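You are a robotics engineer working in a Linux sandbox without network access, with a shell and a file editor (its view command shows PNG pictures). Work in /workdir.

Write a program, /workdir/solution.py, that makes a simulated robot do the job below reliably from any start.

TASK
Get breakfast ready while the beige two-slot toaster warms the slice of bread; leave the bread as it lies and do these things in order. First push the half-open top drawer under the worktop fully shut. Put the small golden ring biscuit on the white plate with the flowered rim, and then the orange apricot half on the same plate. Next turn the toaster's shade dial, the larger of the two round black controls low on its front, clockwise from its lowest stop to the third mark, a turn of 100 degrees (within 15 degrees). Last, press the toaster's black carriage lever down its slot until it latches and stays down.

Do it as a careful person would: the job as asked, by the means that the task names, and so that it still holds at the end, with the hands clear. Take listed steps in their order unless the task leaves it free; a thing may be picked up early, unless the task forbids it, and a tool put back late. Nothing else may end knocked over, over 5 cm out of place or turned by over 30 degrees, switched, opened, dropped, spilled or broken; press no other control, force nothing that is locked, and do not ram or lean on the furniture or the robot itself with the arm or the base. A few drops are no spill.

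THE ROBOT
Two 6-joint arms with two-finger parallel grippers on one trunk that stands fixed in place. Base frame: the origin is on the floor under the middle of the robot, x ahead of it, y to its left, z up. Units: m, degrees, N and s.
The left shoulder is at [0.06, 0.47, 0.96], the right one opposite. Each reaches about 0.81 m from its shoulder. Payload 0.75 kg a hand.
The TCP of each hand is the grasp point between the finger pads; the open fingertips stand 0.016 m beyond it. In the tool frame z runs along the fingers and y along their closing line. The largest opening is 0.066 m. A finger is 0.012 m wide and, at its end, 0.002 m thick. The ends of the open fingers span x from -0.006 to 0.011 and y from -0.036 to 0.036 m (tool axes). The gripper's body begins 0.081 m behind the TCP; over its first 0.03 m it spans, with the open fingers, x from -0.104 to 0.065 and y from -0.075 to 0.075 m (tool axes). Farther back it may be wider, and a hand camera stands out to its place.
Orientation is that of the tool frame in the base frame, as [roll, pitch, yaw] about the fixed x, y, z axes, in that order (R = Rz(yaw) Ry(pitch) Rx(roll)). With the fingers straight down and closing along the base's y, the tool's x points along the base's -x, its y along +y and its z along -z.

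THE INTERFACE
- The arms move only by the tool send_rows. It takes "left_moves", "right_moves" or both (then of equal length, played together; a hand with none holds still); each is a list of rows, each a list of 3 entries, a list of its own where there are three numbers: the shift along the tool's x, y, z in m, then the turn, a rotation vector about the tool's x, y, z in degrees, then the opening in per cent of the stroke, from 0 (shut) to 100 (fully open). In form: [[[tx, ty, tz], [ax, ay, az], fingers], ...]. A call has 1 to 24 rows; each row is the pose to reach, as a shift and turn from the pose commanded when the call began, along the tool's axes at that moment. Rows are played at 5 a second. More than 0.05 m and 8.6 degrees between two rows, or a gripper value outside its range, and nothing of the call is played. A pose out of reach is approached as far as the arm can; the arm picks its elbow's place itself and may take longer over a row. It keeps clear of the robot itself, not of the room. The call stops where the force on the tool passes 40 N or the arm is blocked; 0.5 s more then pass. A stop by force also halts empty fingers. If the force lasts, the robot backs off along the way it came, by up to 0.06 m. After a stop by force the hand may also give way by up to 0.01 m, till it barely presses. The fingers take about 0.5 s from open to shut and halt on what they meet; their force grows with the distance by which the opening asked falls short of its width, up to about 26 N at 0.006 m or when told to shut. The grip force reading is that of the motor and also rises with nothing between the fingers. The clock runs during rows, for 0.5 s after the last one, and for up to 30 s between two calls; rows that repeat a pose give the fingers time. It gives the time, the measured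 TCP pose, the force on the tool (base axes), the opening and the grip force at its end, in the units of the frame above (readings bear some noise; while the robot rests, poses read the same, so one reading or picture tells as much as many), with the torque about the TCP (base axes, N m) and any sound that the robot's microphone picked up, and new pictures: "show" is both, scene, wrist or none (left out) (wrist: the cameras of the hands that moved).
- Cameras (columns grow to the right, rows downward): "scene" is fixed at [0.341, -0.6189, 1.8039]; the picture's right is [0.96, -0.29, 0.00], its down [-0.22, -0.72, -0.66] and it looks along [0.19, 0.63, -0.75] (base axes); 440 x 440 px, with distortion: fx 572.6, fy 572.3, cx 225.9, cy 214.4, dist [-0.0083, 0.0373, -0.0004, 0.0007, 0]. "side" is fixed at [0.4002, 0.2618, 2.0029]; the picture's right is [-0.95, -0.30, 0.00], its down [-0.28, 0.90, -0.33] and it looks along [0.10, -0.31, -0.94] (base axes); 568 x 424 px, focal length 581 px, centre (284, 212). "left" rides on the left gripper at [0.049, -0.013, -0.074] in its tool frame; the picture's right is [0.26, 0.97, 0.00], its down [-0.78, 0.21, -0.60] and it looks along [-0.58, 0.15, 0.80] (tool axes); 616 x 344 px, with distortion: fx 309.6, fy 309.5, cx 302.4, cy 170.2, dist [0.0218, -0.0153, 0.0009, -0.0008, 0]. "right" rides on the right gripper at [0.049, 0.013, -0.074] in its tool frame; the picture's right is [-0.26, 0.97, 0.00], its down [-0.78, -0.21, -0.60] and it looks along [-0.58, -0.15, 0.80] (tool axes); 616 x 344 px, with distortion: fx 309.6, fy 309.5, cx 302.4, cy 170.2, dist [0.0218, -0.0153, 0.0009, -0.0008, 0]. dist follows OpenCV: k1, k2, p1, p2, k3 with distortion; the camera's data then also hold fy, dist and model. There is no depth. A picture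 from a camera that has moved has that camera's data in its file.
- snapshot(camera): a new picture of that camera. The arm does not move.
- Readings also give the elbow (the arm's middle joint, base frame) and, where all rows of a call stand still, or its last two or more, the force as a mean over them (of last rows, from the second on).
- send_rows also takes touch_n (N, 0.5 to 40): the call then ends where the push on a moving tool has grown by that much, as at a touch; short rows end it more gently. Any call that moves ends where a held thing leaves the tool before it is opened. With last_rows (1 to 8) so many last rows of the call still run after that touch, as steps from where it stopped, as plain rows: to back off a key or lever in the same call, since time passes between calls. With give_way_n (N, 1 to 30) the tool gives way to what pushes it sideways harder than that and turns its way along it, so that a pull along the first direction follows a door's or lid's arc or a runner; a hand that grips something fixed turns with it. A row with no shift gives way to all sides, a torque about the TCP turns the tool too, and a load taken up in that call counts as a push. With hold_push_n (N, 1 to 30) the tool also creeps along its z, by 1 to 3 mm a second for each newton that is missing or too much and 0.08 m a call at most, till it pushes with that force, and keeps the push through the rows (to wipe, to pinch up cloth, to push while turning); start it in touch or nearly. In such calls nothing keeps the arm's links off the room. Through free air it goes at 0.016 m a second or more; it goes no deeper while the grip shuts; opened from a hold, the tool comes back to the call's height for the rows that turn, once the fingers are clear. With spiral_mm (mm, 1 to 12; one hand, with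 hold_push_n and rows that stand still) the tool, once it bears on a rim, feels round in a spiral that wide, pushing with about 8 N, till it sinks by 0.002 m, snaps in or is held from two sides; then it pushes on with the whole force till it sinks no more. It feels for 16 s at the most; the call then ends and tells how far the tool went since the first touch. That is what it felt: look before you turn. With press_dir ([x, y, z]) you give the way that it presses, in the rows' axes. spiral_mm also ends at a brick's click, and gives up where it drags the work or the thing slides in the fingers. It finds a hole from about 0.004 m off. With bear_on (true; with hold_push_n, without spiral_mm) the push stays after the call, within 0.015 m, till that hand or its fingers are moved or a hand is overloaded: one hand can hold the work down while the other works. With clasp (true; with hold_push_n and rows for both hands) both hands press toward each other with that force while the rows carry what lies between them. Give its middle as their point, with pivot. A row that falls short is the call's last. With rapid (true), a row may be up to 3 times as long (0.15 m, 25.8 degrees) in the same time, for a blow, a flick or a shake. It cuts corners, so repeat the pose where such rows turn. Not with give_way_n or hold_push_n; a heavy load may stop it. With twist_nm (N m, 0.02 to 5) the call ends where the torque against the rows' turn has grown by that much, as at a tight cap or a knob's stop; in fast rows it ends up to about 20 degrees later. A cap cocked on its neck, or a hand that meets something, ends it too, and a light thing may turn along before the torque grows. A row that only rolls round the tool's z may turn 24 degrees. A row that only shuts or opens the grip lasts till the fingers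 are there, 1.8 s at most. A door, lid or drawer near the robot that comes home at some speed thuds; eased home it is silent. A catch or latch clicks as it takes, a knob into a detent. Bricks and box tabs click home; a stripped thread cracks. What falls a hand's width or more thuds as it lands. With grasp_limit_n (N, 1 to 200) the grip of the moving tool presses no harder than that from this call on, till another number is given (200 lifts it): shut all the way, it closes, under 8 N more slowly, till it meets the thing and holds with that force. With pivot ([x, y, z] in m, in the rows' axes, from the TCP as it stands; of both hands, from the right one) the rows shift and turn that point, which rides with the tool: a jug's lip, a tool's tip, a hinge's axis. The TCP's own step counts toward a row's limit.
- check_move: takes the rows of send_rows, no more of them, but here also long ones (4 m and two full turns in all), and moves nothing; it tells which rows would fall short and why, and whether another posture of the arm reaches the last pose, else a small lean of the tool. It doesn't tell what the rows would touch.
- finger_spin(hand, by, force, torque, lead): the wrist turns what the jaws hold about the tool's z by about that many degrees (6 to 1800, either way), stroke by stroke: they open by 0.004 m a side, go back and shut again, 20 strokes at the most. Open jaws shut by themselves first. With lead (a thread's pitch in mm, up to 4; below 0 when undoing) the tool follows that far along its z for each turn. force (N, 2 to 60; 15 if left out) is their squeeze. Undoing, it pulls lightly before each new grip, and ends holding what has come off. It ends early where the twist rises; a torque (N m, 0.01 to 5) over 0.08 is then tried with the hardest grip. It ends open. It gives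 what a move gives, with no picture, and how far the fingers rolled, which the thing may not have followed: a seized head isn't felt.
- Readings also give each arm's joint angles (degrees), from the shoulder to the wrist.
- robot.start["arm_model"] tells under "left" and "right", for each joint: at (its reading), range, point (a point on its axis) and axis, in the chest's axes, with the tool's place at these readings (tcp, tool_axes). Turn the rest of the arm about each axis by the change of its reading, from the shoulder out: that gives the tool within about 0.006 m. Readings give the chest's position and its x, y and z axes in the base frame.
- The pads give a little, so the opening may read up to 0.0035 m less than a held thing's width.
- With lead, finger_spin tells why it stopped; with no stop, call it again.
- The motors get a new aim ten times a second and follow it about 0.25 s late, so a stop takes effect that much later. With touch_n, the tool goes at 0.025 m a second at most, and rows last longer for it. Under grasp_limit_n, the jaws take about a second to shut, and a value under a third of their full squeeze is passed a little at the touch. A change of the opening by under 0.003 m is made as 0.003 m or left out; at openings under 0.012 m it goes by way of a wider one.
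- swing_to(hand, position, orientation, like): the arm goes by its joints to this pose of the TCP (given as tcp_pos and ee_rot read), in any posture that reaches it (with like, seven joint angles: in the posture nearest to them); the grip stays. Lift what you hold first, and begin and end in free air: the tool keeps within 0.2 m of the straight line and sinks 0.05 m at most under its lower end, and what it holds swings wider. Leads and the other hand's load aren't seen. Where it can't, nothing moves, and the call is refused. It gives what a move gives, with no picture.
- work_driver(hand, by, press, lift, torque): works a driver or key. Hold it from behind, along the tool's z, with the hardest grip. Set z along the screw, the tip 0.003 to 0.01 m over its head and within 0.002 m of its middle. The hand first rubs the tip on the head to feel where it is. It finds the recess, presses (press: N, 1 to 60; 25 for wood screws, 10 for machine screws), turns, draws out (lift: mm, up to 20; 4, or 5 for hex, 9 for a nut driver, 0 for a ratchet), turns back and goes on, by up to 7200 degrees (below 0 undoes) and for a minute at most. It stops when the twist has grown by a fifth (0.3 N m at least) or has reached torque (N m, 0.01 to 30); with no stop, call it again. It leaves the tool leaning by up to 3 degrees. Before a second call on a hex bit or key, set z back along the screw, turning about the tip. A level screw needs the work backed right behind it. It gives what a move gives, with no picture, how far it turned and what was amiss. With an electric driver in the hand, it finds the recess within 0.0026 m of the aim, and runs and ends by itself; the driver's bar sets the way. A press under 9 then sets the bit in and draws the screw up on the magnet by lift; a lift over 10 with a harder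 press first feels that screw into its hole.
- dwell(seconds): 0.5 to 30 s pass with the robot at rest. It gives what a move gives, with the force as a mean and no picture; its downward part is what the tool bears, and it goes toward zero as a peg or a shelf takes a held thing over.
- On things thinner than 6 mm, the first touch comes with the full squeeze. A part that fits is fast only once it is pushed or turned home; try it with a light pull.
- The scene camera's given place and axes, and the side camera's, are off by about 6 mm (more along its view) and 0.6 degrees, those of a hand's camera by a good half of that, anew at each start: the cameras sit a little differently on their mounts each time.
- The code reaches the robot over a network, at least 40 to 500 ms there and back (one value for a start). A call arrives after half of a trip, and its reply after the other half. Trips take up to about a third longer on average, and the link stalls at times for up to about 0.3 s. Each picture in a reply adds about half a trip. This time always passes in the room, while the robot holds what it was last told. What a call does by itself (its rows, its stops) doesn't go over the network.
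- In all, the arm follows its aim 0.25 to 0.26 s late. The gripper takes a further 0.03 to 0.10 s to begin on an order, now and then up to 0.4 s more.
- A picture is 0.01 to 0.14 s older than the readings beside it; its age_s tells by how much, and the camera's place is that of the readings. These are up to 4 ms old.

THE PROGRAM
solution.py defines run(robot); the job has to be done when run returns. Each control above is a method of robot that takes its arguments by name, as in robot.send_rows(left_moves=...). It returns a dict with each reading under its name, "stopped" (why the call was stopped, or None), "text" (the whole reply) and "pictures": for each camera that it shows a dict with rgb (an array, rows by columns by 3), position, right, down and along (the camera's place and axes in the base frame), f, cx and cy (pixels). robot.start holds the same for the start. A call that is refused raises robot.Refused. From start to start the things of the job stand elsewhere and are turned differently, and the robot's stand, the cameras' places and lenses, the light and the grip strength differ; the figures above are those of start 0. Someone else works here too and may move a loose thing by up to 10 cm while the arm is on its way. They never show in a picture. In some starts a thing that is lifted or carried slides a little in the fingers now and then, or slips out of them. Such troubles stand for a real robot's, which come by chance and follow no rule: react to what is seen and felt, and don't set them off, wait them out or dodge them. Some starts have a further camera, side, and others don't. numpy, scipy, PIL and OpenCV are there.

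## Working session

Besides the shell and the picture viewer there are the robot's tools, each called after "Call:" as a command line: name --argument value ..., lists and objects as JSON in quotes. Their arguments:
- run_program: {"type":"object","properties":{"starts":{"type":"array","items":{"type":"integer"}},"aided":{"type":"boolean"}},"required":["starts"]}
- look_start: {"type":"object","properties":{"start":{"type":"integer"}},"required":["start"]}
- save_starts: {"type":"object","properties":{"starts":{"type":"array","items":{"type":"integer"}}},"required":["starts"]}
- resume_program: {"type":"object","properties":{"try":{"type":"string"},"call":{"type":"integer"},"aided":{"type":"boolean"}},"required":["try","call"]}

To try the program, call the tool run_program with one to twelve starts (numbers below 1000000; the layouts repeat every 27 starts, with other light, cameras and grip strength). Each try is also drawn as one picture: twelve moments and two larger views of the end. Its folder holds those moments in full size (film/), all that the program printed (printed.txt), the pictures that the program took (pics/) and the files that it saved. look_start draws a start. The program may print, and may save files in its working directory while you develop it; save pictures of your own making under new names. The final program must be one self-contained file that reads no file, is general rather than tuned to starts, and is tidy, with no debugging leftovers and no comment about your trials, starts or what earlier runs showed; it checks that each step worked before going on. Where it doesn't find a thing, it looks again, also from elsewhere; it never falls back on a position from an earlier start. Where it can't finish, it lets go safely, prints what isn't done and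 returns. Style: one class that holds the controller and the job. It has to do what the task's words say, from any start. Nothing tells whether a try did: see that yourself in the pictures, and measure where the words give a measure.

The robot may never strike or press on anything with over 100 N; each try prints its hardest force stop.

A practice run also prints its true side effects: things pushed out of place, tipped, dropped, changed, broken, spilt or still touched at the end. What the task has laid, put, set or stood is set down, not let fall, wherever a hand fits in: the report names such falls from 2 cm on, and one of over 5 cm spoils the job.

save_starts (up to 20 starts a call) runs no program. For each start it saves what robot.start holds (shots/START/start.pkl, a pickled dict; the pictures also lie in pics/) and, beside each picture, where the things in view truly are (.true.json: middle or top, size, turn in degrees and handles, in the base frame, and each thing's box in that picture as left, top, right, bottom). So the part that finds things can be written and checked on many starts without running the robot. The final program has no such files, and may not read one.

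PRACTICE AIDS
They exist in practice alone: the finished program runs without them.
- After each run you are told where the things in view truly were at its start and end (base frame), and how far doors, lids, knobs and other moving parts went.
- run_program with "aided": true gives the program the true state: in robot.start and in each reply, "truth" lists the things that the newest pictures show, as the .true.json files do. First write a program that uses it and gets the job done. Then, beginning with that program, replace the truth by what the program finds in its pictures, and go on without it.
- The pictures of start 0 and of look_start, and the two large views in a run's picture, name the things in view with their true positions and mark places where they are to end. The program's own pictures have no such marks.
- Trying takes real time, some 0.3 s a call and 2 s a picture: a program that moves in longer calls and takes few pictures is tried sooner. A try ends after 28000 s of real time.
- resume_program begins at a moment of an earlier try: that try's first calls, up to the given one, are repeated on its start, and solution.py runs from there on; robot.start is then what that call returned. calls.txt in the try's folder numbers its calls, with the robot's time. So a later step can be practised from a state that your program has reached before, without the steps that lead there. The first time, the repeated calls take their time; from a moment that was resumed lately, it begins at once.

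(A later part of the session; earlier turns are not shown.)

```bash
cd /workdir; wc -l dev/src/*.py dev/hook.py; cat dev/src/a_head.py
```

```text
  520 dev/src/a_head.py
  215 dev/src/b_find.py
  366 dev/src/c_job.py
   53 dev/hook.py
 1154 total
"""Breakfast: shut the drawer, plate the biscuit and the apricot, set the dial, press the lever.

The joint readings and the hand cameras' mounts are a little off, so each arm first calibrates
itself from pictures of the room. Things are then found roughly with the fixed cameras and
exactly with the camera of the hand that is to touch them. Lengths are in m, angles in degrees.
"""
from itertools import permutations, product
from types import SimpleNamespace as Record

import cv2
import numpy as np
from scipy.optimize import least_squares
from scipy.spatial.transform import Rotation

# The arms.
JOINTS = [0, 1, 3, 4, 5, 6]  # the readings that belong to real joints
REACH = 0.601  # from the shoulder to the wrist's centre
WRIST = 0.2  # from the wrist's centre to the TCP
STRIDE = 0.007  # of a push
# How far each joint rests from its aim after it has moved up, and after it has moved down.
LAGS = np.array([[-0.12, 0.3, -0.1, -0.2, -0.15, -0.2], [0.15, 2.75, 0.95, 0.2, 0.45, 0.2]])
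# Spread of the unknowns: six joint offsets, the camera's shift (mm) and the camera's turn.
SPREAD = np.array([1.3, 0.4, 0.4, 3, 1.5, 3.5, 3.5, 3.5, 3.5, 0.25, 0.25, 0.25])

# The hand, in tool axes.
STROKE = 0.066
TIP = np.array([0.0079, 0.0, 0.016])  # the fingertips' corner on the camera's side
FINGER = np.vstack([np.linspace((end, 0, 0.016), (root, flare, -0.05), 8)[1:]  # from its pad's plane
                    for end, root in ((0.0079, 0.027), (-0.005, -0.025)) for flare in (0, 0.029)])
BODY = np.array([(0.066, 0.023, -0.072), (0.02, 0.075, -0.081), (-0.104, 0.021, -0.096)])
GENTLE, FIRM = 4, 15  # N, the grips for food and for the dial

# Free poses of the left hand, mirrored for the right: x, y, z, heading, tilt, roll.
PARK = (0.30, 0.47, 1.15, 0, 5, 0)
SURVEY = [(0.33, 0.56, 1.10, -25, 15, 0), (0.36, 0.44, 1.05, -10, 20, 35),
          (0.34, 0.32, 1.00, -10, 5, -25), (0.36, 0.20, 0.97, 0, 15, 0),
          (0.40, 0.12, 1.08, 10, 10, 0), (0.46, 0.20, 1.12, -15, 25, -35),
          (0.48, 0.32, 1.06, -25, 30, 20), (0.42, 0.42, 1.16, -15, 20, 0)]

# The kitchen.
TOP, THICKNESS = 0.91, 0.04  # of the worktop
UP = np.array([0.0, 0.0, 1.0])
AHEAD = np.array([1.0, 0.0, 0.0])
PLATE_RADIUS, PLATE_WELL, PLATE_RIM, PLATE_FLOOR = 0.10, 0.063, 0.021, 0.005
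BISCUIT, APRICOT = 'ring biscuit', 'apricot half'
MIDDLE = {BISCUIT: 0.005, APRICOT: 0.0085}  # how high their middles lie
LEAST_WIDTH = 0.024  # a grip that shuts farther holds neither
RELEASE = 0.056  # an opening that frees either
SHADE = 100  # the dial's turn from its lowest stop
DIAL_WIDTH, DIAL_LENGTH, BUTTON_LENGTH = 0.022, 0.012, 0.006
MARK_LEAD, PADDLE_LEAD = 0.0085, 0.012  # how much farther out than the dial's middle they are


def turn(vector):
    """Rotation matrix of a rotation vector."""
    return cv2.Rodrigues(np.radians(np.asarray(vector, float)))[0]


def turn_vector(matrix):
    return Rotation.from_matrix(matrix).as_rotvec(degrees=True)


def hand_axes(heading, tilt, roll=0):
    """Tool axes with the fingers tilted from straight down toward a heading, camera below."""
    return turn([0, 0, heading]) @ turn([0, 180 - tilt, 0]) @ turn([0, 0, roll])


def unit(v):
    return v / np.linalg.norm(v, axis=-1, keepdims=True)


def bearing(v):
    return np.degrees(np.arctan2(v[1], v[0]))


def toward(heading):
    return turn([0, 0, heading]) @ AHEAD


def apart(a, b):
    """Level distance between two places."""
    return np.linalg.norm((a - b)[..., :2], axis=-1)


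def crossing(places, rays):
    """The point nearest to all these rays, and by how much each misses it."""
    across = np.eye(3) - np.einsum('ni,nj->nij', rays, rays)
    point = np.linalg.lstsq(across.sum(0), np.einsum('nij,nj->i', across, places), rcond=None)[0]
    return point, np.linalg.norm(np.einsum('nij,nj->ni', across, point - places), axis=1)


class Breakfast:
    """The controller of both arms and the job. A step that can't be done raises RuntimeError."""

    def __init__(self, robot):
        self.robot = robot
        self.state = robot.start
        self.arms = self.left, self.right = self.new_arm('left', 1), self.new_arm('right', -1)
        self.fixed_cameras = [n for n in robot.start['pictures'] if n not in ('left', 'right')]
        self.edge = self.plate = self.toaster = self.toaster_arm = None
        self.taken = []  # where other food lies, from the plate's middle

    # ---- Arm model

    def new_arm(self, name, side):
        model = self.state['arm_model'][name]
        chest = np.array(self.state['chest position'])
        points = np.array(model['point'])[JOINTS] + chest
        arm = Record(name=name, side=side, points=points, shoulder=points[1],
                     at=np.array(model['at'])[JOINTS], axes=unit(np.array(model['axis'])[JOINTS]),
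                     tcp=np.array(model['tcp']) + chest,
                     tool=Rotation.from_matrix(np.transpose(model['tool_axes'])).as_matrix(),
                     errors=np.zeros(12), base=np.zeros(3), lags=LAGS, opening=STROKE, free=True,
                     parked=True, load=None, stop=None)
        arm.aim = self.joints(arm)
        place, axes, _ = self.forward(arm, arm.aim)
        view = self.new_view(self.state['pictures'][name])
        arm.mount = axes.T @ (view.place - place), axes.T @ view.axes
        return arm

    def joints(self, arm):
        """The joint readings, refined by the finer reading of the TCP."""
        q = np.array(self.state[arm.name + '_joint angles'])[JOINTS]
        place, _, jacobian = self.forward(arm, q)
        return q + np.degrees(np.linalg.pinv(jacobian[:3]) @ (self.state[arm.name + '_tcp_pos'] - place))

    @staticmethod
    def forward(arm, q):
        """TCP, tool axes and Jacobian at these joint angles."""
        spin, shift, axes, points = np.eye(3), np.zeros(3), [], []
        for axis, point, angle in zip(arm.axes, arm.points, q - arm.at):
            axes.append(spin @ axis)
            points.append(spin @ point + shift)
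            spin = spin @ turn(axis * angle)
            shift = points[-1] - spin @ point
        place = spin @ arm.tcp + shift
        return place, spin @ arm.tool, np.hstack([np.cross(axes, place - points), axes]).T

    def inverse(self, arm, place, axes, q):
        """The joint angles near q that give this pose."""
        for _ in range(100):
            now, now_axes, jacobian = self.forward(arm, q)
            miss = np.r_[place - now, np.radians(turn_vector(axes @ now_axes.T))]
            if np.abs(miss).max() < 2e-5:
                return q
            step = np.linalg.solve(jacobian.T @ jacobian + 1e-6 * np.eye(6), jacobian.T @ miss)
            q = q + np.degrees(step * min(1, 0.25 / np.abs(step).max()))
        raise RuntimeError(f'the {arm.name} arm cannot reach {np.round(place, 2)}')

    @staticmethod
    def excess(arm, place, axes):
        """The way by which this pose lies beyond the arm's reach."""
        stretch = place - WRIST * axes[:, 2] - arm.shoulder - arm.base
        return unit(stretch) * max(0, np.linalg.norm(stretch) - REACH)

    def solve(self, arm, place, axes, q):
        """The joint readings near q at which the tool truly has this pose, drawn into reach."""
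        place = place - self.excess(arm, place, axes) - arm.base
        return self.inverse(arm, place, axes, q + arm.errors[:6]) - arm.errors[:6]

    def pose(self, arm):
        """Where the tool truly is."""
        place, axes, _ = self.forward(arm, self.joints(arm) + arm.errors[:6])
        return place + arm.base, axes

    # ---- Motion

    def swing(self, arm, place, axes):
        """A long move through free air, by the joints, with the wrist unflipped."""
        waist = arm.axes[0, 2] * bearing(place - arm.shoulder)
        q = (self.solve(arm, place, axes, np.array([waist, 10, 80, 0, 40, 0])) + 180) % 360 - 180
        if abs(q[3]) > 90:
            q[3:] = q[3] - 180 * np.sign(q[3]), -q[4], q[5] - 180 * np.sign(q[5])
        q, arm.parked = self.solve(arm, place, axes, q), False
        if not self.insist(arm, lambda: self.aim_at(arm, q)):
            self.steady(arm)
            raise RuntimeError(f'the {arm.name} arm met something on its way')

    def aim_at(self, arm, q):
        """Sends the joints to this aim. False if the robot stopped on the way."""
        place, axes, _ = self.forward(arm, q)
        self.state = self.robot.swing_to(
            hand=arm.name, position=place.tolist(), like=np.insert(q, 2, 0).tolist(),
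            orientation=Rotation.from_matrix(axes).as_euler('xyz', degrees=True).tolist())
        arm.aim, arm.stop = q, self.state['stopped']
        return not arm.stop

    def station(self, arm, pose):
        x, y, z, heading, tilt, roll = pose
        self.swing(arm, np.array([x, arm.side * y, z]),
                   hand_axes(arm.side * heading, tilt, arm.side * roll))

    def steady(self, arm):
        """A stop leaves the aim unknown: sets the one at which the arm stays where it is."""
        stop = arm.stop
        for _ in range(3):
            if self.aim_at(arm, self.joints(arm) - arm.lags.mean(axis=0)):
                break
        arm.stop = stop

    def insist(self, arm, move):
        """Repeats a move that is stopped by force, for as long as it gains ground.

        Near full stretch, the joints' friction alone can read as enough force for a stop.
        """
        idle = 0
        for _ in range(16):
            before = self.pose(arm)[0]
            if move():
                return True
            idle += np.linalg.norm(self.pose(arm)[0] - before) < 0.004
            if idle > 2 or 'passed its limit' not in arm.stop:
                break
        return False

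    def play(self, arm, aims, **options):
        """Sends joint aims as rows. False if the robot stopped on the way."""
        steps = []
        for last, aim in zip([arm.aim] + aims, aims):
            (a, a_axes, _), (b, b_axes, _) = self.forward(arm, last), self.forward(arm, aim)
            count = max(np.linalg.norm(b - a) / 0.04, np.linalg.norm(turn_vector(a_axes.T @ b_axes)) / 7)
            steps += list(np.linspace(last, aim, int(count) + 2)[1:])
        for first in range(0, len(steps), 24):
            origin, frame, _ = self.forward(arm, arm.aim)
            rows = []
            for arm.aim in steps[first:first + 24]:
                place, axes, _ = self.forward(arm, arm.aim)
                rows.append([((place - origin) @ frame).tolist(), turn_vector(frame.T @ axes).tolist(),
                             min(100, 100 * arm.opening / STROKE)])
            self.state = self.robot.send_rows(**{arm.name + '_moves': rows}, **options)
            arm.stop = self.state['stopped']
            if arm.stop:
                self.steady(arm)
                return False
        return True

    def follow(self, arm, poses, touching=False):
        """Leads the tool through these poses, aiming beyond each joint's lag.

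        A move that ends in free air corrects the lags by what it misses its end.
        """
        q = rest = self.joints(arm)
        lag, way, aims = np.clip(q - arm.aim, arm.lags[0] - 0.3, arm.lags[1] + 0.3), np.zeros(6), []
        for place, axes in poses:
            q = self.solve(arm, place, axes, q)
            moving = np.abs(q - rest) > 0.1
            way, rest = np.where(moving, np.sign(q - rest), way), np.where(moving, q, rest)
            lag = np.where(moving, np.where(way > 0, *arm.lags), lag)
            aims.append(q - lag)
        if not self.play(arm, aims + aims[-1:]):
            return False
        if not touching:
            miss = np.clip(self.joints(arm) - q, -0.6, 0.6)
            arm.lags = np.clip(arm.lags + 0.2 * np.abs(way) * miss, LAGS - 0.7, LAGS + 0.7)
        return True

    def glide(self, arm, place, axes=None, step=0.02, touching=False):
        """A straight move, which goes on along its line after a stop. False if it falls short."""
        start, start_axes = self.pose(arm)
        spin = np.zeros(3) if axes is None else turn_vector(axes @ start_axes.T)
        count = max(np.linalg.norm(place - start) / step, np.linalg.norm(spin) / 6)
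        line = [(start + share * (place - start), turn(share * spin) @ start_axes)
                for share in np.linspace(0, 1, int(count) + 2)]

        def move():
            nearest = np.argmin([np.linalg.norm(point - self.pose(arm)[0]) for point, _ in line])
            return self.follow(arm, line[nearest + 1:] or line[-1:], touching)

        return self.insist(arm, move) or np.linalg.norm(place - self.pose(arm)[0]) < 0.008

    def shift(self, arm, way, step=0.02):
        return self.glide(arm, self.pose(arm)[0] + way, step=step)

    def press(self, arm, way, patience):
        """Pushes along a way in short strides, keeping to its line. True at a click.

        It gives up when so many strides near the way's end have brought it no farther.
        """
        (start, axes), stops = self.pose(arm), 0
        length, way, gone = np.linalg.norm(way), unit(way), [0] * (patience + 1)
        for _ in range(int(3 * length / STRIDE)):
            q = self.joints(arm)
            ahead = self.solve(arm, start + (gone[-1] + STRIDE) * way, axes, q)
            stops += not self.play(arm, [arm.aim + ahead - q])
            if 'click' in self.state.get('heard', ''):
                return True
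            gone.append((self.pose(arm)[0] - start) @ way)
            stalled = gone[-1] > 0.7 * length and gone[-1] - gone[-1 - patience] < 0.0015
            if stalled or stops > 2 * patience or gone[-1] > length:
                break
        return False

    def fingers(self, arm, opening, force=FIRM):
        """Opens or shuts the grip with the arm bearing on nothing, and gives the opening."""
        eased = self.joints(arm) - [0.3, 0.7] @ arm.lags
        self.play(arm, [eased])
        arm.opening = min(opening, STROKE)
        self.play(arm, [eased], grasp_limit_n=force)
        return self.width(arm)

    def width(self, arm):
        """The opening, once the fingers are at rest."""
        name = arm.name + '_gripper_width'
        for _ in range(12):
            before = self.state[name]
            if abs(before - arm.opening) < 0.002:
                break
            self.play(arm, [arm.aim])
            if abs(self.state[name] - before) < 0.0006:
                break
        return self.state[name]

    def park(self, arm):
        """Draws the hand back from whatever it is at, and out of the cameras' way."""
        if not arm.parked:
            place, axes = self.pose(arm)
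            back = -0.08 * toward(bearing(axes[:, 2]))
            self.shift(arm, back + 0.04 * UP if place[2] > TOP else 2 * back)
            if arm.opening < STROKE:
                self.fingers(arm, STROKE)
            self.station(arm, PARK)
            arm.parked = True

    # ---- Pictures

    @staticmethod
    def new_view(picture):
        """A picture with its camera, and its colours relative to the white things in it."""
        rgb = cv2.GaussianBlur(picture['rgb'].astype(np.float32), (0, 0), 0.7) + 4
        rgb /= np.median(rgb[rgb[..., 2] >= np.percentile(rgb[..., 2], 92)], axis=0)
        axes = np.c_[picture['right'], picture['down'], picture['along']]
        return Record(
            raw=picture['rgb'], red=rgb[..., 0], green=rgb[..., 1] / rgb[..., 0],
            yellow=1 - rgb[..., 2] / rgb[..., 0], free=np.ones(rgb.shape[:2], bool),
            place=np.array(picture['position']), axes=Rotation.from_matrix(axes).as_matrix(),
            lens=np.array([[picture['f'], 0, picture['cx'] - 0.5],
                           [0, picture.get('fy', picture['f']), picture['cy'] - 0.5], [0, 0, 1.0]]),
            warp=np.array(picture.get('dist', np.zeros(5)), float))

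    def camera_pose(self, arm, view, errors):
        """Where the hand's camera truly was for a view, given the arm's errors."""
        place, axes, _ = self.forward(arm, view.joints + errors[:6])
        return (place + arm.base + axes @ (view.mount[0] + errors[6:9] / 1000),
                axes @ view.mount[1] @ turn(errors[9:]))

    def look(self, arm):
        """A new view from the hand's camera, once the arm has settled."""
        self.state = self.robot.dwell(seconds=0.5)
        view = self.snapshot(arm.name)
        view.joints = self.joints(arm)
        place, axes, _ = self.forward(arm, view.joints)
        view.mount = axes.T @ (view.place - place), axes.T @ view.axes
        view.place, view.axes = self.camera_pose(arm, view, arm.errors)
        view.free = view.free & arm.free
        return view

    def look_at(self, arm, target, heading, distance, steepness, tilt, aside=0):
        """A view of a place from this far off and this many degrees above it."""
        axes = hand_axes(heading, tilt)
        camera = target - distance * turn([0, 0, heading]) @ turn([0, steepness, 0]) @ AHEAD
        place = camera + aside * axes[:, 1] - axes @ arm.mount[0]
        if np.linalg.norm(place - self.pose(arm)[0]) < 0.15:
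            self.glide(arm, place, axes, step=0.03)
        else:
            self.swing(arm, place, axes)
        return self.look(arm)

    def snapshot(self, camera):
        return self.new_view(self.robot.snapshot(camera=camera)['pictures'][camera])

    @staticmethod
    def sights(view, pixels):
        """Directions of these pixels in the camera's own axes."""
        flat = cv2.undistortPoints(np.reshape(pixels, (-1, 1, 2)).astype(float), view.lens, view.warp)
        return unit(np.c_[flat[:, 0], np.ones(len(flat))])

    def rays(self, view, pixels):
        return self.sights(view, pixels) @ view.axes.T

    def on_plane(self, view, pixels, point, normal=UP):
        rays = self.rays(view, pixels)
        return view.place + rays * ((point - view.place) @ normal / (rays @ normal))[:, None]

    @staticmethod
    def project(view, points):
        """Pixels of these points; far outside the picture for points beside or behind it."""
        local = (points - view.place) @ view.axes
        flat = local[..., :2] / np.maximum(local[..., 2:], 1e-6)
        radius2 = np.minimum((flat ** 2).sum(-1, keepdims=True), 1.6)
        flat *= 1 + radius2 * (view.warp[0] + radius2 * view.warp[1])
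        return np.clip(flat * np.diag(view.lens)[:2] + view.lens[:2, 2], -1e4, 1e4)

    def sample(self, view, image, points):
        """The image's values at these points; NaN where they are not in sight."""
        pixels = self.project(view, points).astype(np.float32)
        image = np.where(view.free, image, np.nan).astype(np.float32)
        values = cv2.remap(image, pixels.reshape(len(pixels), -1, 2), None, cv2.INTER_LINEAR,
                           borderValue=np.nan)
        return values.reshape(points.shape[:-1])

    # ---- Calibration

    def survey(self, arm, poses, variant=0):
        """Views from these free poses, shifted a little for each variant."""
        views = []
        for pose in poses:
            self.station(arm, np.add(pose, variant * np.array([-0.02, 0.02, 0.02, 5, 4, 8])))
            views.append(self.look(arm))
        self.station(arm, PARK)
        arm.parked = True
        return views

    def calibrate(self, arm):
        """Surveys the room and fits the arm's errors so that all its views agree."""
        arm.views = [self.look(arm)]
        for variant in range(3):
            arm.views += self.survey(arm, SURVEY, variant)
            if self.fit_errors(arm, arm.views):
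                return
        raise RuntimeError(f'the {arm.name} arm could not be calibrated')

    def align(self):
        """Turns and shifts each arm's frame so that both have the worktop's edge in one place."""
        edges = [self.edge_in(self.placed(arm, arm.views), arm.shoulder[1]) for arm in self.arms]
        self.edge = np.mean([x for x, _, _ in edges])
        for arm, (x, skew, rise) in zip(self.arms, edges):
            arm.errors[0] += skew * arm.axes[0, 2]
            arm.base = np.array([self.edge - x, 0, -rise])
            self.placed(arm, arm.views)

    def placed(self, arm, views):
        """The views, with their cameras put where the arm's errors say."""
        for view in views:
            view.place, view.axes = self.camera_pose(arm, view, arm.errors)
            view.free = arm.free
        return views

    def fit_errors(self, arm, views):
        """Fits arm.errors to matched features and to the fingertips; True if the fit is sound."""
        brightest = np.max([view.raw.max(axis=2) for view in views], axis=0)
        mounted = Record(**{**vars(views[0]), 'place': arm.mount[0], 'axes': arm.mount[1]})
        arm.free = self.between_fingers(mounted, brightest)
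        first, second, sights_1, sights_2 = self.match(views, arm.free)
        corners = TIP + [[0, -0.0335, 0], [0, 0.0335, 0]]
        corner_sights = self.fingertips(mounted, brightest, corners)
        focal = views[0].lens[0, 0]

        def gaps(errors):
            """By how many pixels the two rays of each match miss each other."""
            places, axes = map(np.array, zip(*(self.camera_pose(arm, v, errors) for v in views)))
            base = places[second] - places[first]
            ray_1 = np.einsum('nij,nj->ni', axes[first], sights_1)
            ray_2 = np.einsum('nij,nj->ni', axes[second], sights_2)
            normal_1, normal_2 = np.cross(base, ray_1), np.cross(base, ray_2)
            return focal * (normal_1 * ray_2).sum(1) / np.sqrt((normal_1 ** 2 + normal_2 ** 2).sum(1))

        def misfit(errors, scale):
            tips = unit(corners - arm.mount[0] - errors[6:9] / 1000) @ arm.mount[1] @ turn(errors[9:])
            gap = gaps(errors) / scale
            return np.r_[weights * gap / (1 + gap ** 2) ** 0.35,
                         focal * (tips - corner_sights).ravel() / 0.3, errors / SPREAD]

        _, pair, counts = np.unique(first * len(views) + second, return_inverse=True, return_counts=True)
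        weights, errors = np.minimum(1, np.sqrt(12 / counts[pair])), np.zeros(12)
        for scale in (16, 6, 2, 0.6):
            errors = least_squares(misfit, errors, x_scale=SPREAD, args=(scale,)).x
        arm.errors = errors
        fitting = np.abs(gaps(errors)) < 1
        return fitting.sum() >= 150 and fitting.mean() > 0.6

    def match(self, views, free):
        """Features seen in two views: both views' numbers and the feature's direction in each."""
        sift, features = cv2.SIFT_create(contrastThreshold=0.015), []
        for number, view in enumerate(views):
            grey = cv2.GaussianBlur(cv2.cvtColor(view.raw, cv2.COLOR_RGB2GRAY), (0, 0), 0.6)
            keys, looks = sift.detectAndCompute(grey, cv2.erode(free.astype(np.uint8), np.ones((5, 5))))
            if len(keys) >= 12:
                features.append((number, self.sights(view, np.array([k.pt for k in keys]) - 0.25),
                                 np.sqrt(looks / looks.sum(axis=1, keepdims=True))))
        found = []
        for n, (first, sights_1, looks_1) in enumerate(features):
            for second, sights_2, looks_2 in features[n + 1:]:
                pairs = [(sights_1[best.queryIdx], sights_2[best.trainIdx])
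                         for best, other in cv2.BFMatcher().knnMatch(looks_1, looks_2, k=2)
                         if best.distance < 0.75 * other.distance]
                if len(pairs) < 12:
                    continue
                a, b = np.swapaxes(pairs, 0, 1)
                _, agree = cv2.findEssentialMat(a[:, :2] / a[:, 2:], b[:, :2] / b[:, 2:], np.eye(3),
                                                cv2.RANSAC, 0.999, 1 / views[0].lens[0, 0])
                if agree is not None and agree.sum() >= 12:
                    found += [(first, second, *pair) for pair, ok in zip(pairs, agree.ravel()) if ok]
        if not found:
            raise RuntimeError('the hand camera shows nothing to calibrate by')
        return map(np.array, zip(*found))

    def between_fingers(self, mounted, brightest):
        """The pixels that the open fingers, dark in every view, leave free."""
        near = np.zeros(brightest.shape, np.uint8)
        finger = np.vstack([TIP, FINGER, 1.2 * FINGER - 0.2 * TIP]) + [0, STROKE / 2, 0]
        for points in (finger, finger * [1, -1, 1]):
            cv2.fillConvexPoly(near, cv2.convexHull(self.project(mounted, points).astype(np.int32)), 1)
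        dark = cv2.GaussianBlur(brightest, (0, 0), 1) < 0.55 * np.percentile(brightest, 85)
        return cv2.dilate(cv2.dilate(near, np.ones((61, 61))) & dark, np.ones((7, 7))) == 0

    def fingertips(self, mounted, brightest, corners):
        """Directions of the fingertips' corners."""
        pixels = []
        for corner in corners:
            outward = np.array([1, -0.9 * np.sign(corner[1]), 0.3]) / 1000
            guess, beyond = self.project(mounted, np.array([corner, corner + outward]))
            patch = cv2.getRectSubPix(brightest.astype(np.float32), (101, 101), tuple(guess))
            patch = cv2.resize(patch, None, fx=4, fy=4, interpolation=cv2.INTER_CUBIC)
            dark = (patch < np.percentile(patch, [2, 75]).mean()).astype(np.uint8)
            _, labels, stats, _ = cv2.connectedComponentsWithStats(dark)
            finger = np.argwhere(labels == 1 + stats[1:, cv2.CC_STAT_AREA].argmax())[:, ::-1]
            finger = (finger + 0.5) / 4 - 50.5 + guess
            lead = finger @ unit(beyond - guess)
            pixels.append(finger[lead > lead.max() - 1].mean(axis=0))
        return self.sights(mounted, pixels)
```

```bash
cd /workdir; cat dev/src/b_find.py
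```

```text
    # ---- Finding things in views

    def foods(self, view, level=TOP):
        """The bite-sized golden things that are wholly in sight, the brightest first."""
        golden = (1 - view.green < 0.68 * view.yellow) & (view.red > 0.2) & view.free
        golden = np.where(golden, view.yellow, 0)
        peak = cv2.dilate(cv2.blur(golden, (2, 2)), np.ones((15, 15)))
        mask = ((golden > 0.66 * peak) & (peak > 0.48)).astype(np.uint8)
        mask = cv2.morphologyEx(mask, cv2.MORPH_CLOSE, np.ones((3, 3)))
        found = []
        for outline in cv2.findContours(mask, cv2.RETR_EXTERNAL, cv2.CHAIN_APPROX_NONE)[0]:
            if cv2.contourArea(cv2.convexHull(outline)) < 40:
                continue
            spread = outline[:, 0] - outline[:, 0].mean(axis=0)
            half = spread @ np.linalg.eigh(spread.T @ spread)[1][:, 1] > 0
            for parts in ([outline], [outline[half], outline[~half]]):  # two may touch
                foods = [self.food_in(view, mask, cv2.convexHull(part), level) for part in parts]
                if all(foods):
                    found += foods
                    break
        return sorted(found, key=lambda food: -food.light)

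    def food_in(self, view, mask, hull, level):
        """The food with this hull, if its size and colour fit and it lies on something white."""
        if self.rays(view, hull)[:, 2].max() > -0.1:
            return None
        body = cv2.fillConvexPoly(np.zeros_like(mask), hull, 1)
        pixel, flesh = np.argwhere(body).mean(axis=0)[::-1], (body & mask) > 0
        place = self.on_plane(view, pixel, (level + 0.007) * UP)[0]
        sight = unit(place - view.place)
        across = unit(np.cross(sight, UP))
        rim = self.on_plane(view, hull, place, sight)
        width, depth = np.ptp(rim @ across), np.ptp(rim @ np.cross(across, sight))
        yellow, light = np.median(view.yellow[flesh]), np.median(view.red[flesh])
        in_sight = cv2.erode(view.free.astype(np.uint8), np.ones((3, 3)), borderValue=0)
        if not (0.026 < width < 0.056 and 0.3 < depth / width < 1.5 and in_sight[body > 0].all()
                and yellow > 0.48 and light > 0.55 and flesh.sum() > 0.45 * body.sum()
                and self.surround(view, body, (view.yellow < 0.45) & (view.red > 0.2)) > 0.4
                and min(apart(place, arm.shoulder) for arm in self.arms) < REACH + WRIST):
            return None
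        inside = cv2.distanceTransform(body, cv2.DIST_L2, 3)
        core = np.median((view.yellow * view.red)[inside > 0.6 * inside.max()])
        kind = BISCUIT if core < 0.52 else APRICOT  # the ring has a hole there
        return Record(kind=kind, light=light, feat=(core, np.percentile((view.yellow * view.red)[inside > 0.6 * inside.max()],20),yellow,light,self.surround(view, body, (view.yellow < 0.45) & (view.red > 0.2))),
                      place=self.on_plane(view, pixel, (level + MIDDLE[kind]) * UP)[0])

    @staticmethod
    def surround(view, body, wanted):
        """The share of wanted pixels round a shape."""
        band = (cv2.dilate(body, np.ones((11, 11))) > cv2.dilate(body, np.ones((7, 7)))) & view.free
        return wanted[band].sum() / max(band.sum(), 1)

    def plate_in(self, view, near, radius):
        """The middle of the plate's rim, which is whiter than the worktop, or None."""
        angles = np.linspace(0, 2 * np.pi, 60, endpoint=False)
        circle = np.c_[np.cos(angles), np.sin(angles), 0 * angles]
        tint = np.where(view.red > 0.3, view.yellow, np.maximum(view.yellow, 0.15))
        best = np.r_[near[:2], TOP + PLATE_RIM]
        for span, step, margin in ((radius, 0.006, 0.007), (0.008, 0.001, 0.003)):
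            shifts = np.arange(-span, span + 1e-6, step)
            middles = best + np.stack(np.meshgrid(shifts, shifts, [0]), axis=-1).reshape(-1, 1, 3)
            inner, outer = (self.sample(view, tint, middles + (PLATE_RADIUS + d) * circle)
                            for d in (-margin, margin))
            steps = np.where(inner < 0.1, np.clip((outer - inner) / 0.06, -1, 1), -0.3)
            seen = np.isfinite(inner + outer)
            scores = np.where(seen, steps, 0).sum(axis=1) / np.maximum(seen.sum(axis=1), 40)
            best = middles[scores.argmax(), 0]
            if span == radius and scores.max() < 0.55:
                return None
        return best

    @staticmethod
    def black_parts(view):
        """What is much darker than the surface round it."""
        surface = cv2.morphologyEx(view.red, cv2.MORPH_CLOSE, np.ones((75, 75)))
        return (view.red < 0.42 * surface).astype(np.uint8)

    def on_beige(self, view, mask):
        """Hull, middle and area of each convex shape in the mask that has beige round it."""
        beige = (view.yellow > 0.15) & (view.green > 0.78) & (view.green < 1.02) & (view.red > 0.2)
        for outline in cv2.findContours(mask, cv2.RETR_LIST, cv2.CHAIN_APPROX_NONE)[0]:
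            hull = cv2.convexHull(outline)
            area = cv2.contourArea(hull)
            if area > 25 and cv2.contourArea(outline) > 0.8 * area:
                body = cv2.fillConvexPoly(np.zeros_like(mask), hull, 1)
                if mask[body > 0].mean() > 0.75 and self.surround(view, body, beige) > 0.65:
                    yield hull, np.argwhere(body).mean(axis=0)[::-1], body.sum()

    def knobs_in(self, view):
        """Round black things on beige, each with its ray and its width as an angle."""
        knobs = []
        for hull, pixel, area in self.on_beige(view, self.black_parts(view)):
            ray = self.rays(view, pixel)[0]
            rim = np.linalg.norm(self.rays(view, hull) - ray, axis=1)
            if rim.min() > 0.62 * rim.max():
                width = 2 * np.sqrt(area / np.pi * (ray @ view.axes[:, 2]) ** 3) / view.lens[0, 0]
                knobs.append(Record(pixel=pixel, ray=ray, width=width))
        return knobs

    def controls_in(self, view):
        """Rays to the toaster's dial and to the smaller button level beside it, or None."""
        for dial, button in permutations(self.knobs_in(view), 2):
            distance = DIAL_WIDTH / dial.width
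            beside = (button.ray - dial.ray) * distance
            if (1.4 < dial.width / button.width < 2.6 and 0.03 < np.linalg.norm(beside) < 0.08
                    and abs(beside[2]) < 0.025 and abs(view.place[2] + distance * dial.ray[2] - TOP - 0.04) < 0.05):
                return dial.ray, button.ray
        return None

    def toaster_in(self, views):
        """The dial's middle and the way into the toaster's front, from two views or more; or None."""
        seen = [(view.place, *rays) for view in views if (rays := self.controls_in(view))]
        while len(seen) > 1:
            places, to_dial, to_button = np.swapaxes(seen, 0, 1)
            (dial, misses), (button, _) = crossing(places, to_dial), crossing(places, to_button)
            if misses.max() > 0.003:
                del seen[misses.argmax()]
            elif (to_dial @ to_dial.T).min() > np.cos(np.radians(12)):
                break
            else:
                inward = AHEAD
                for _ in range(3):
                    inward = np.cross(button - (DIAL_LENGTH - BUTTON_LENGTH) / 2 * inward - dial, UP)
                    inward = unit(inward) * np.sign(inward[0])
                return Record(dial=dial, inward=inward)
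        return None

    def on_front(self, view, image, point, lefts, ups):
        """The image laid onto the plane through a point along the toaster's front, and that grid."""
        left = np.cross(UP, self.toaster.inward)
        grid = point + lefts[None, :, None] * left + ups[:, None, None] * UP
        return self.sample(view, image, grid), grid

    def pointer_in(self, view, knob):
        """Where the dial's white mark points, clockwise from straight up, or None."""
        inward = self.toaster.inward
        middle = self.on_plane(view, knob.pixel, self.toaster.dial, inward)[0] - MARK_LEAD * inward
        steps = np.arange(-0.008, 0.00801, 0.0002)
        face, _ = self.on_front(view, view.red, middle, -steps, steps)
        right, up = np.meshgrid(steps, steps)
        face = np.where(np.hypot(right, up) < 0.008, np.nan_to_num(face), 0)
        black, white = np.median(face), face.max()
        if white <= 2 * black:
            return None
        _, labels = cv2.connectedComponents((face > (black + white) / 2).astype(np.uint8))
        mark = labels == labels.flat[face.argmax()]
        return np.degrees(np.arctan2(right[mark].mean(), up[mark].mean()))

    def paddle_in(self, view):
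        """The middle of the lever's paddle, a black bar with beige all round it, or None."""
        plane = self.toaster.dial - PADDLE_LEAD * self.toaster.inward
        lefts, ups = np.arange(-0.04, 0.09, 0.001), np.arange(0.01, 0.16, 0.001)
        lit, grid = self.on_front(view, view.red * (1 + view.yellow), plane, lefts, ups)
        if np.isfinite(lit).mean() < 0.3:
            return None
        beige = np.nan_to_num(np.interp(lit / np.nanpercentile(lit, 60), [0.2, 0.55], [0, 1]), nan=0.5)
        bar, end = cv2.blur(beige, (31, 9)), cv2.blur(beige, (7, 9))
        sides = [np.roll(bar, shift, axis=0) for shift in (-11, 11)]
        sides += [np.roll(end, shift, axis=1) for shift in (-23, 23)]
        scores = (np.mean(sides, axis=0) + np.min(sides, axis=0)) / 2 - bar
        return grid.reshape(-1, 3)[scores.argmax()] if scores.max() > 0.4 else None

    def edge_in(self, views, y):
        """The white worktop's lower front edge: its x at this y, its skew and how much too high it is."""
        xs, ys = np.arange(0.35, 0.8, 0.001), np.arange(-0.8, 0.8, 0.02)
        grid = np.stack(np.meshgrid(xs, ys, [TOP - THICKNESS]), axis=-1)[:, :, 0]
        points, slants = [], []
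        for view in views:
            light = self.sample(view, view.red * (1 - view.yellow), grid).clip(0, 0.6)
            steps = np.nan_to_num(sum(np.roll(light, -n, 1) - np.roll(light, n, 1) for n in range(1, 9)) / 8)
            found = grid[np.arange(len(ys)), steps.argmax(axis=1)][steps.max(axis=1) > 0.2]
            points += list(found)
            slants += list((found - view.place)[:, 0] / (found - view.place)[:, 2])
        if len(points) < 40:
            raise RuntimeError("the worktop's edge is not in sight")
        points = np.array(points)
        terms = np.c_[np.ones(len(points)), points[:, 1] - y, np.negative(slants)]
        fit = np.array([np.median(points[:, 0]), 0, 0])
        for scale in (0.01, 0.003, 0.001):
            fit = least_squares(lambda f: terms @ f - points[:, 0], fit, loss='cauchy', f_scale=scale).x
        return fit[0], np.degrees(fit[1]), fit[2]

    def handle_in(self, views, nearest, farthest):
        """The middle of a bright bar just under the worktop that all views agree on, or None."""
        xs, ys = np.arange(nearest, farthest, 0.003), np.arange(-0.7, 0.7, 0.01)
        zs = np.arange(TOP - 0.16, TOP - 0.07, 0.003)
        grid = np.stack(np.meshgrid(xs, ys, zs, indexing='ij'), axis=-1)
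        votes = 0
        for view in views:
            bright = cv2.dilate(view.red, np.ones((3, 3)))
            thin = cv2.morphologyEx(bright, cv2.MORPH_TOPHAT, np.ones((21, 21)))
            votes += np.nan_to_num(np.interp(self.sample(view, thin, grid), [0, 0.15, 0.25], [-1.2, 0, 0.4]))
        votes = np.clip(votes, 0, None)
        lengths = votes.sum(axis=1)
        i, k = np.unravel_index(lengths.argmax(), lengths.shape)
        if (votes[i, :, k] > 0.5).sum() < 10:
            return None
        return np.array([xs[i], np.median(ys[votes[i, :, k] > 0.5]), zs[k]])

    def level_near(self, views, place):
        """The worktop's height round a place: where its specks coincide in two views. May be None."""
        shifts = np.arange(-0.1, 0.1, 0.001)
        grid = np.r_[place[:2], TOP] + np.stack(np.meshgrid(shifts, shifts, [0]), axis=-1)[:, :, 0]
        specks = []
        for view in views:
            detail = view.red / cv2.GaussianBlur(view.red, (0, 0), 4) - 1
            bare = (view.yellow < 0.35) & (view.red > 0.35) & (np.abs(detail) < 0.25)
            specks.append(np.where(cv2.erode(bare.astype(np.uint8), np.ones((13, 13))), np.clip(detail, -0.06, 0.06), np.nan))
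        heights, scores = np.arange(-0.015, 0.0151, 0.0005), []
        for height in heights:
            a, b = (self.sample(view, image, grid + height * UP) for view, image in zip(views, specks))
            both = np.isfinite(a + b)
            scores.append(np.corrcoef(a[both], b[both])[0, 1] if both.sum() > 2000 else 0)
        return TOP + heights[np.argmax(scores)] if max(scores) > 0.15 else None
```

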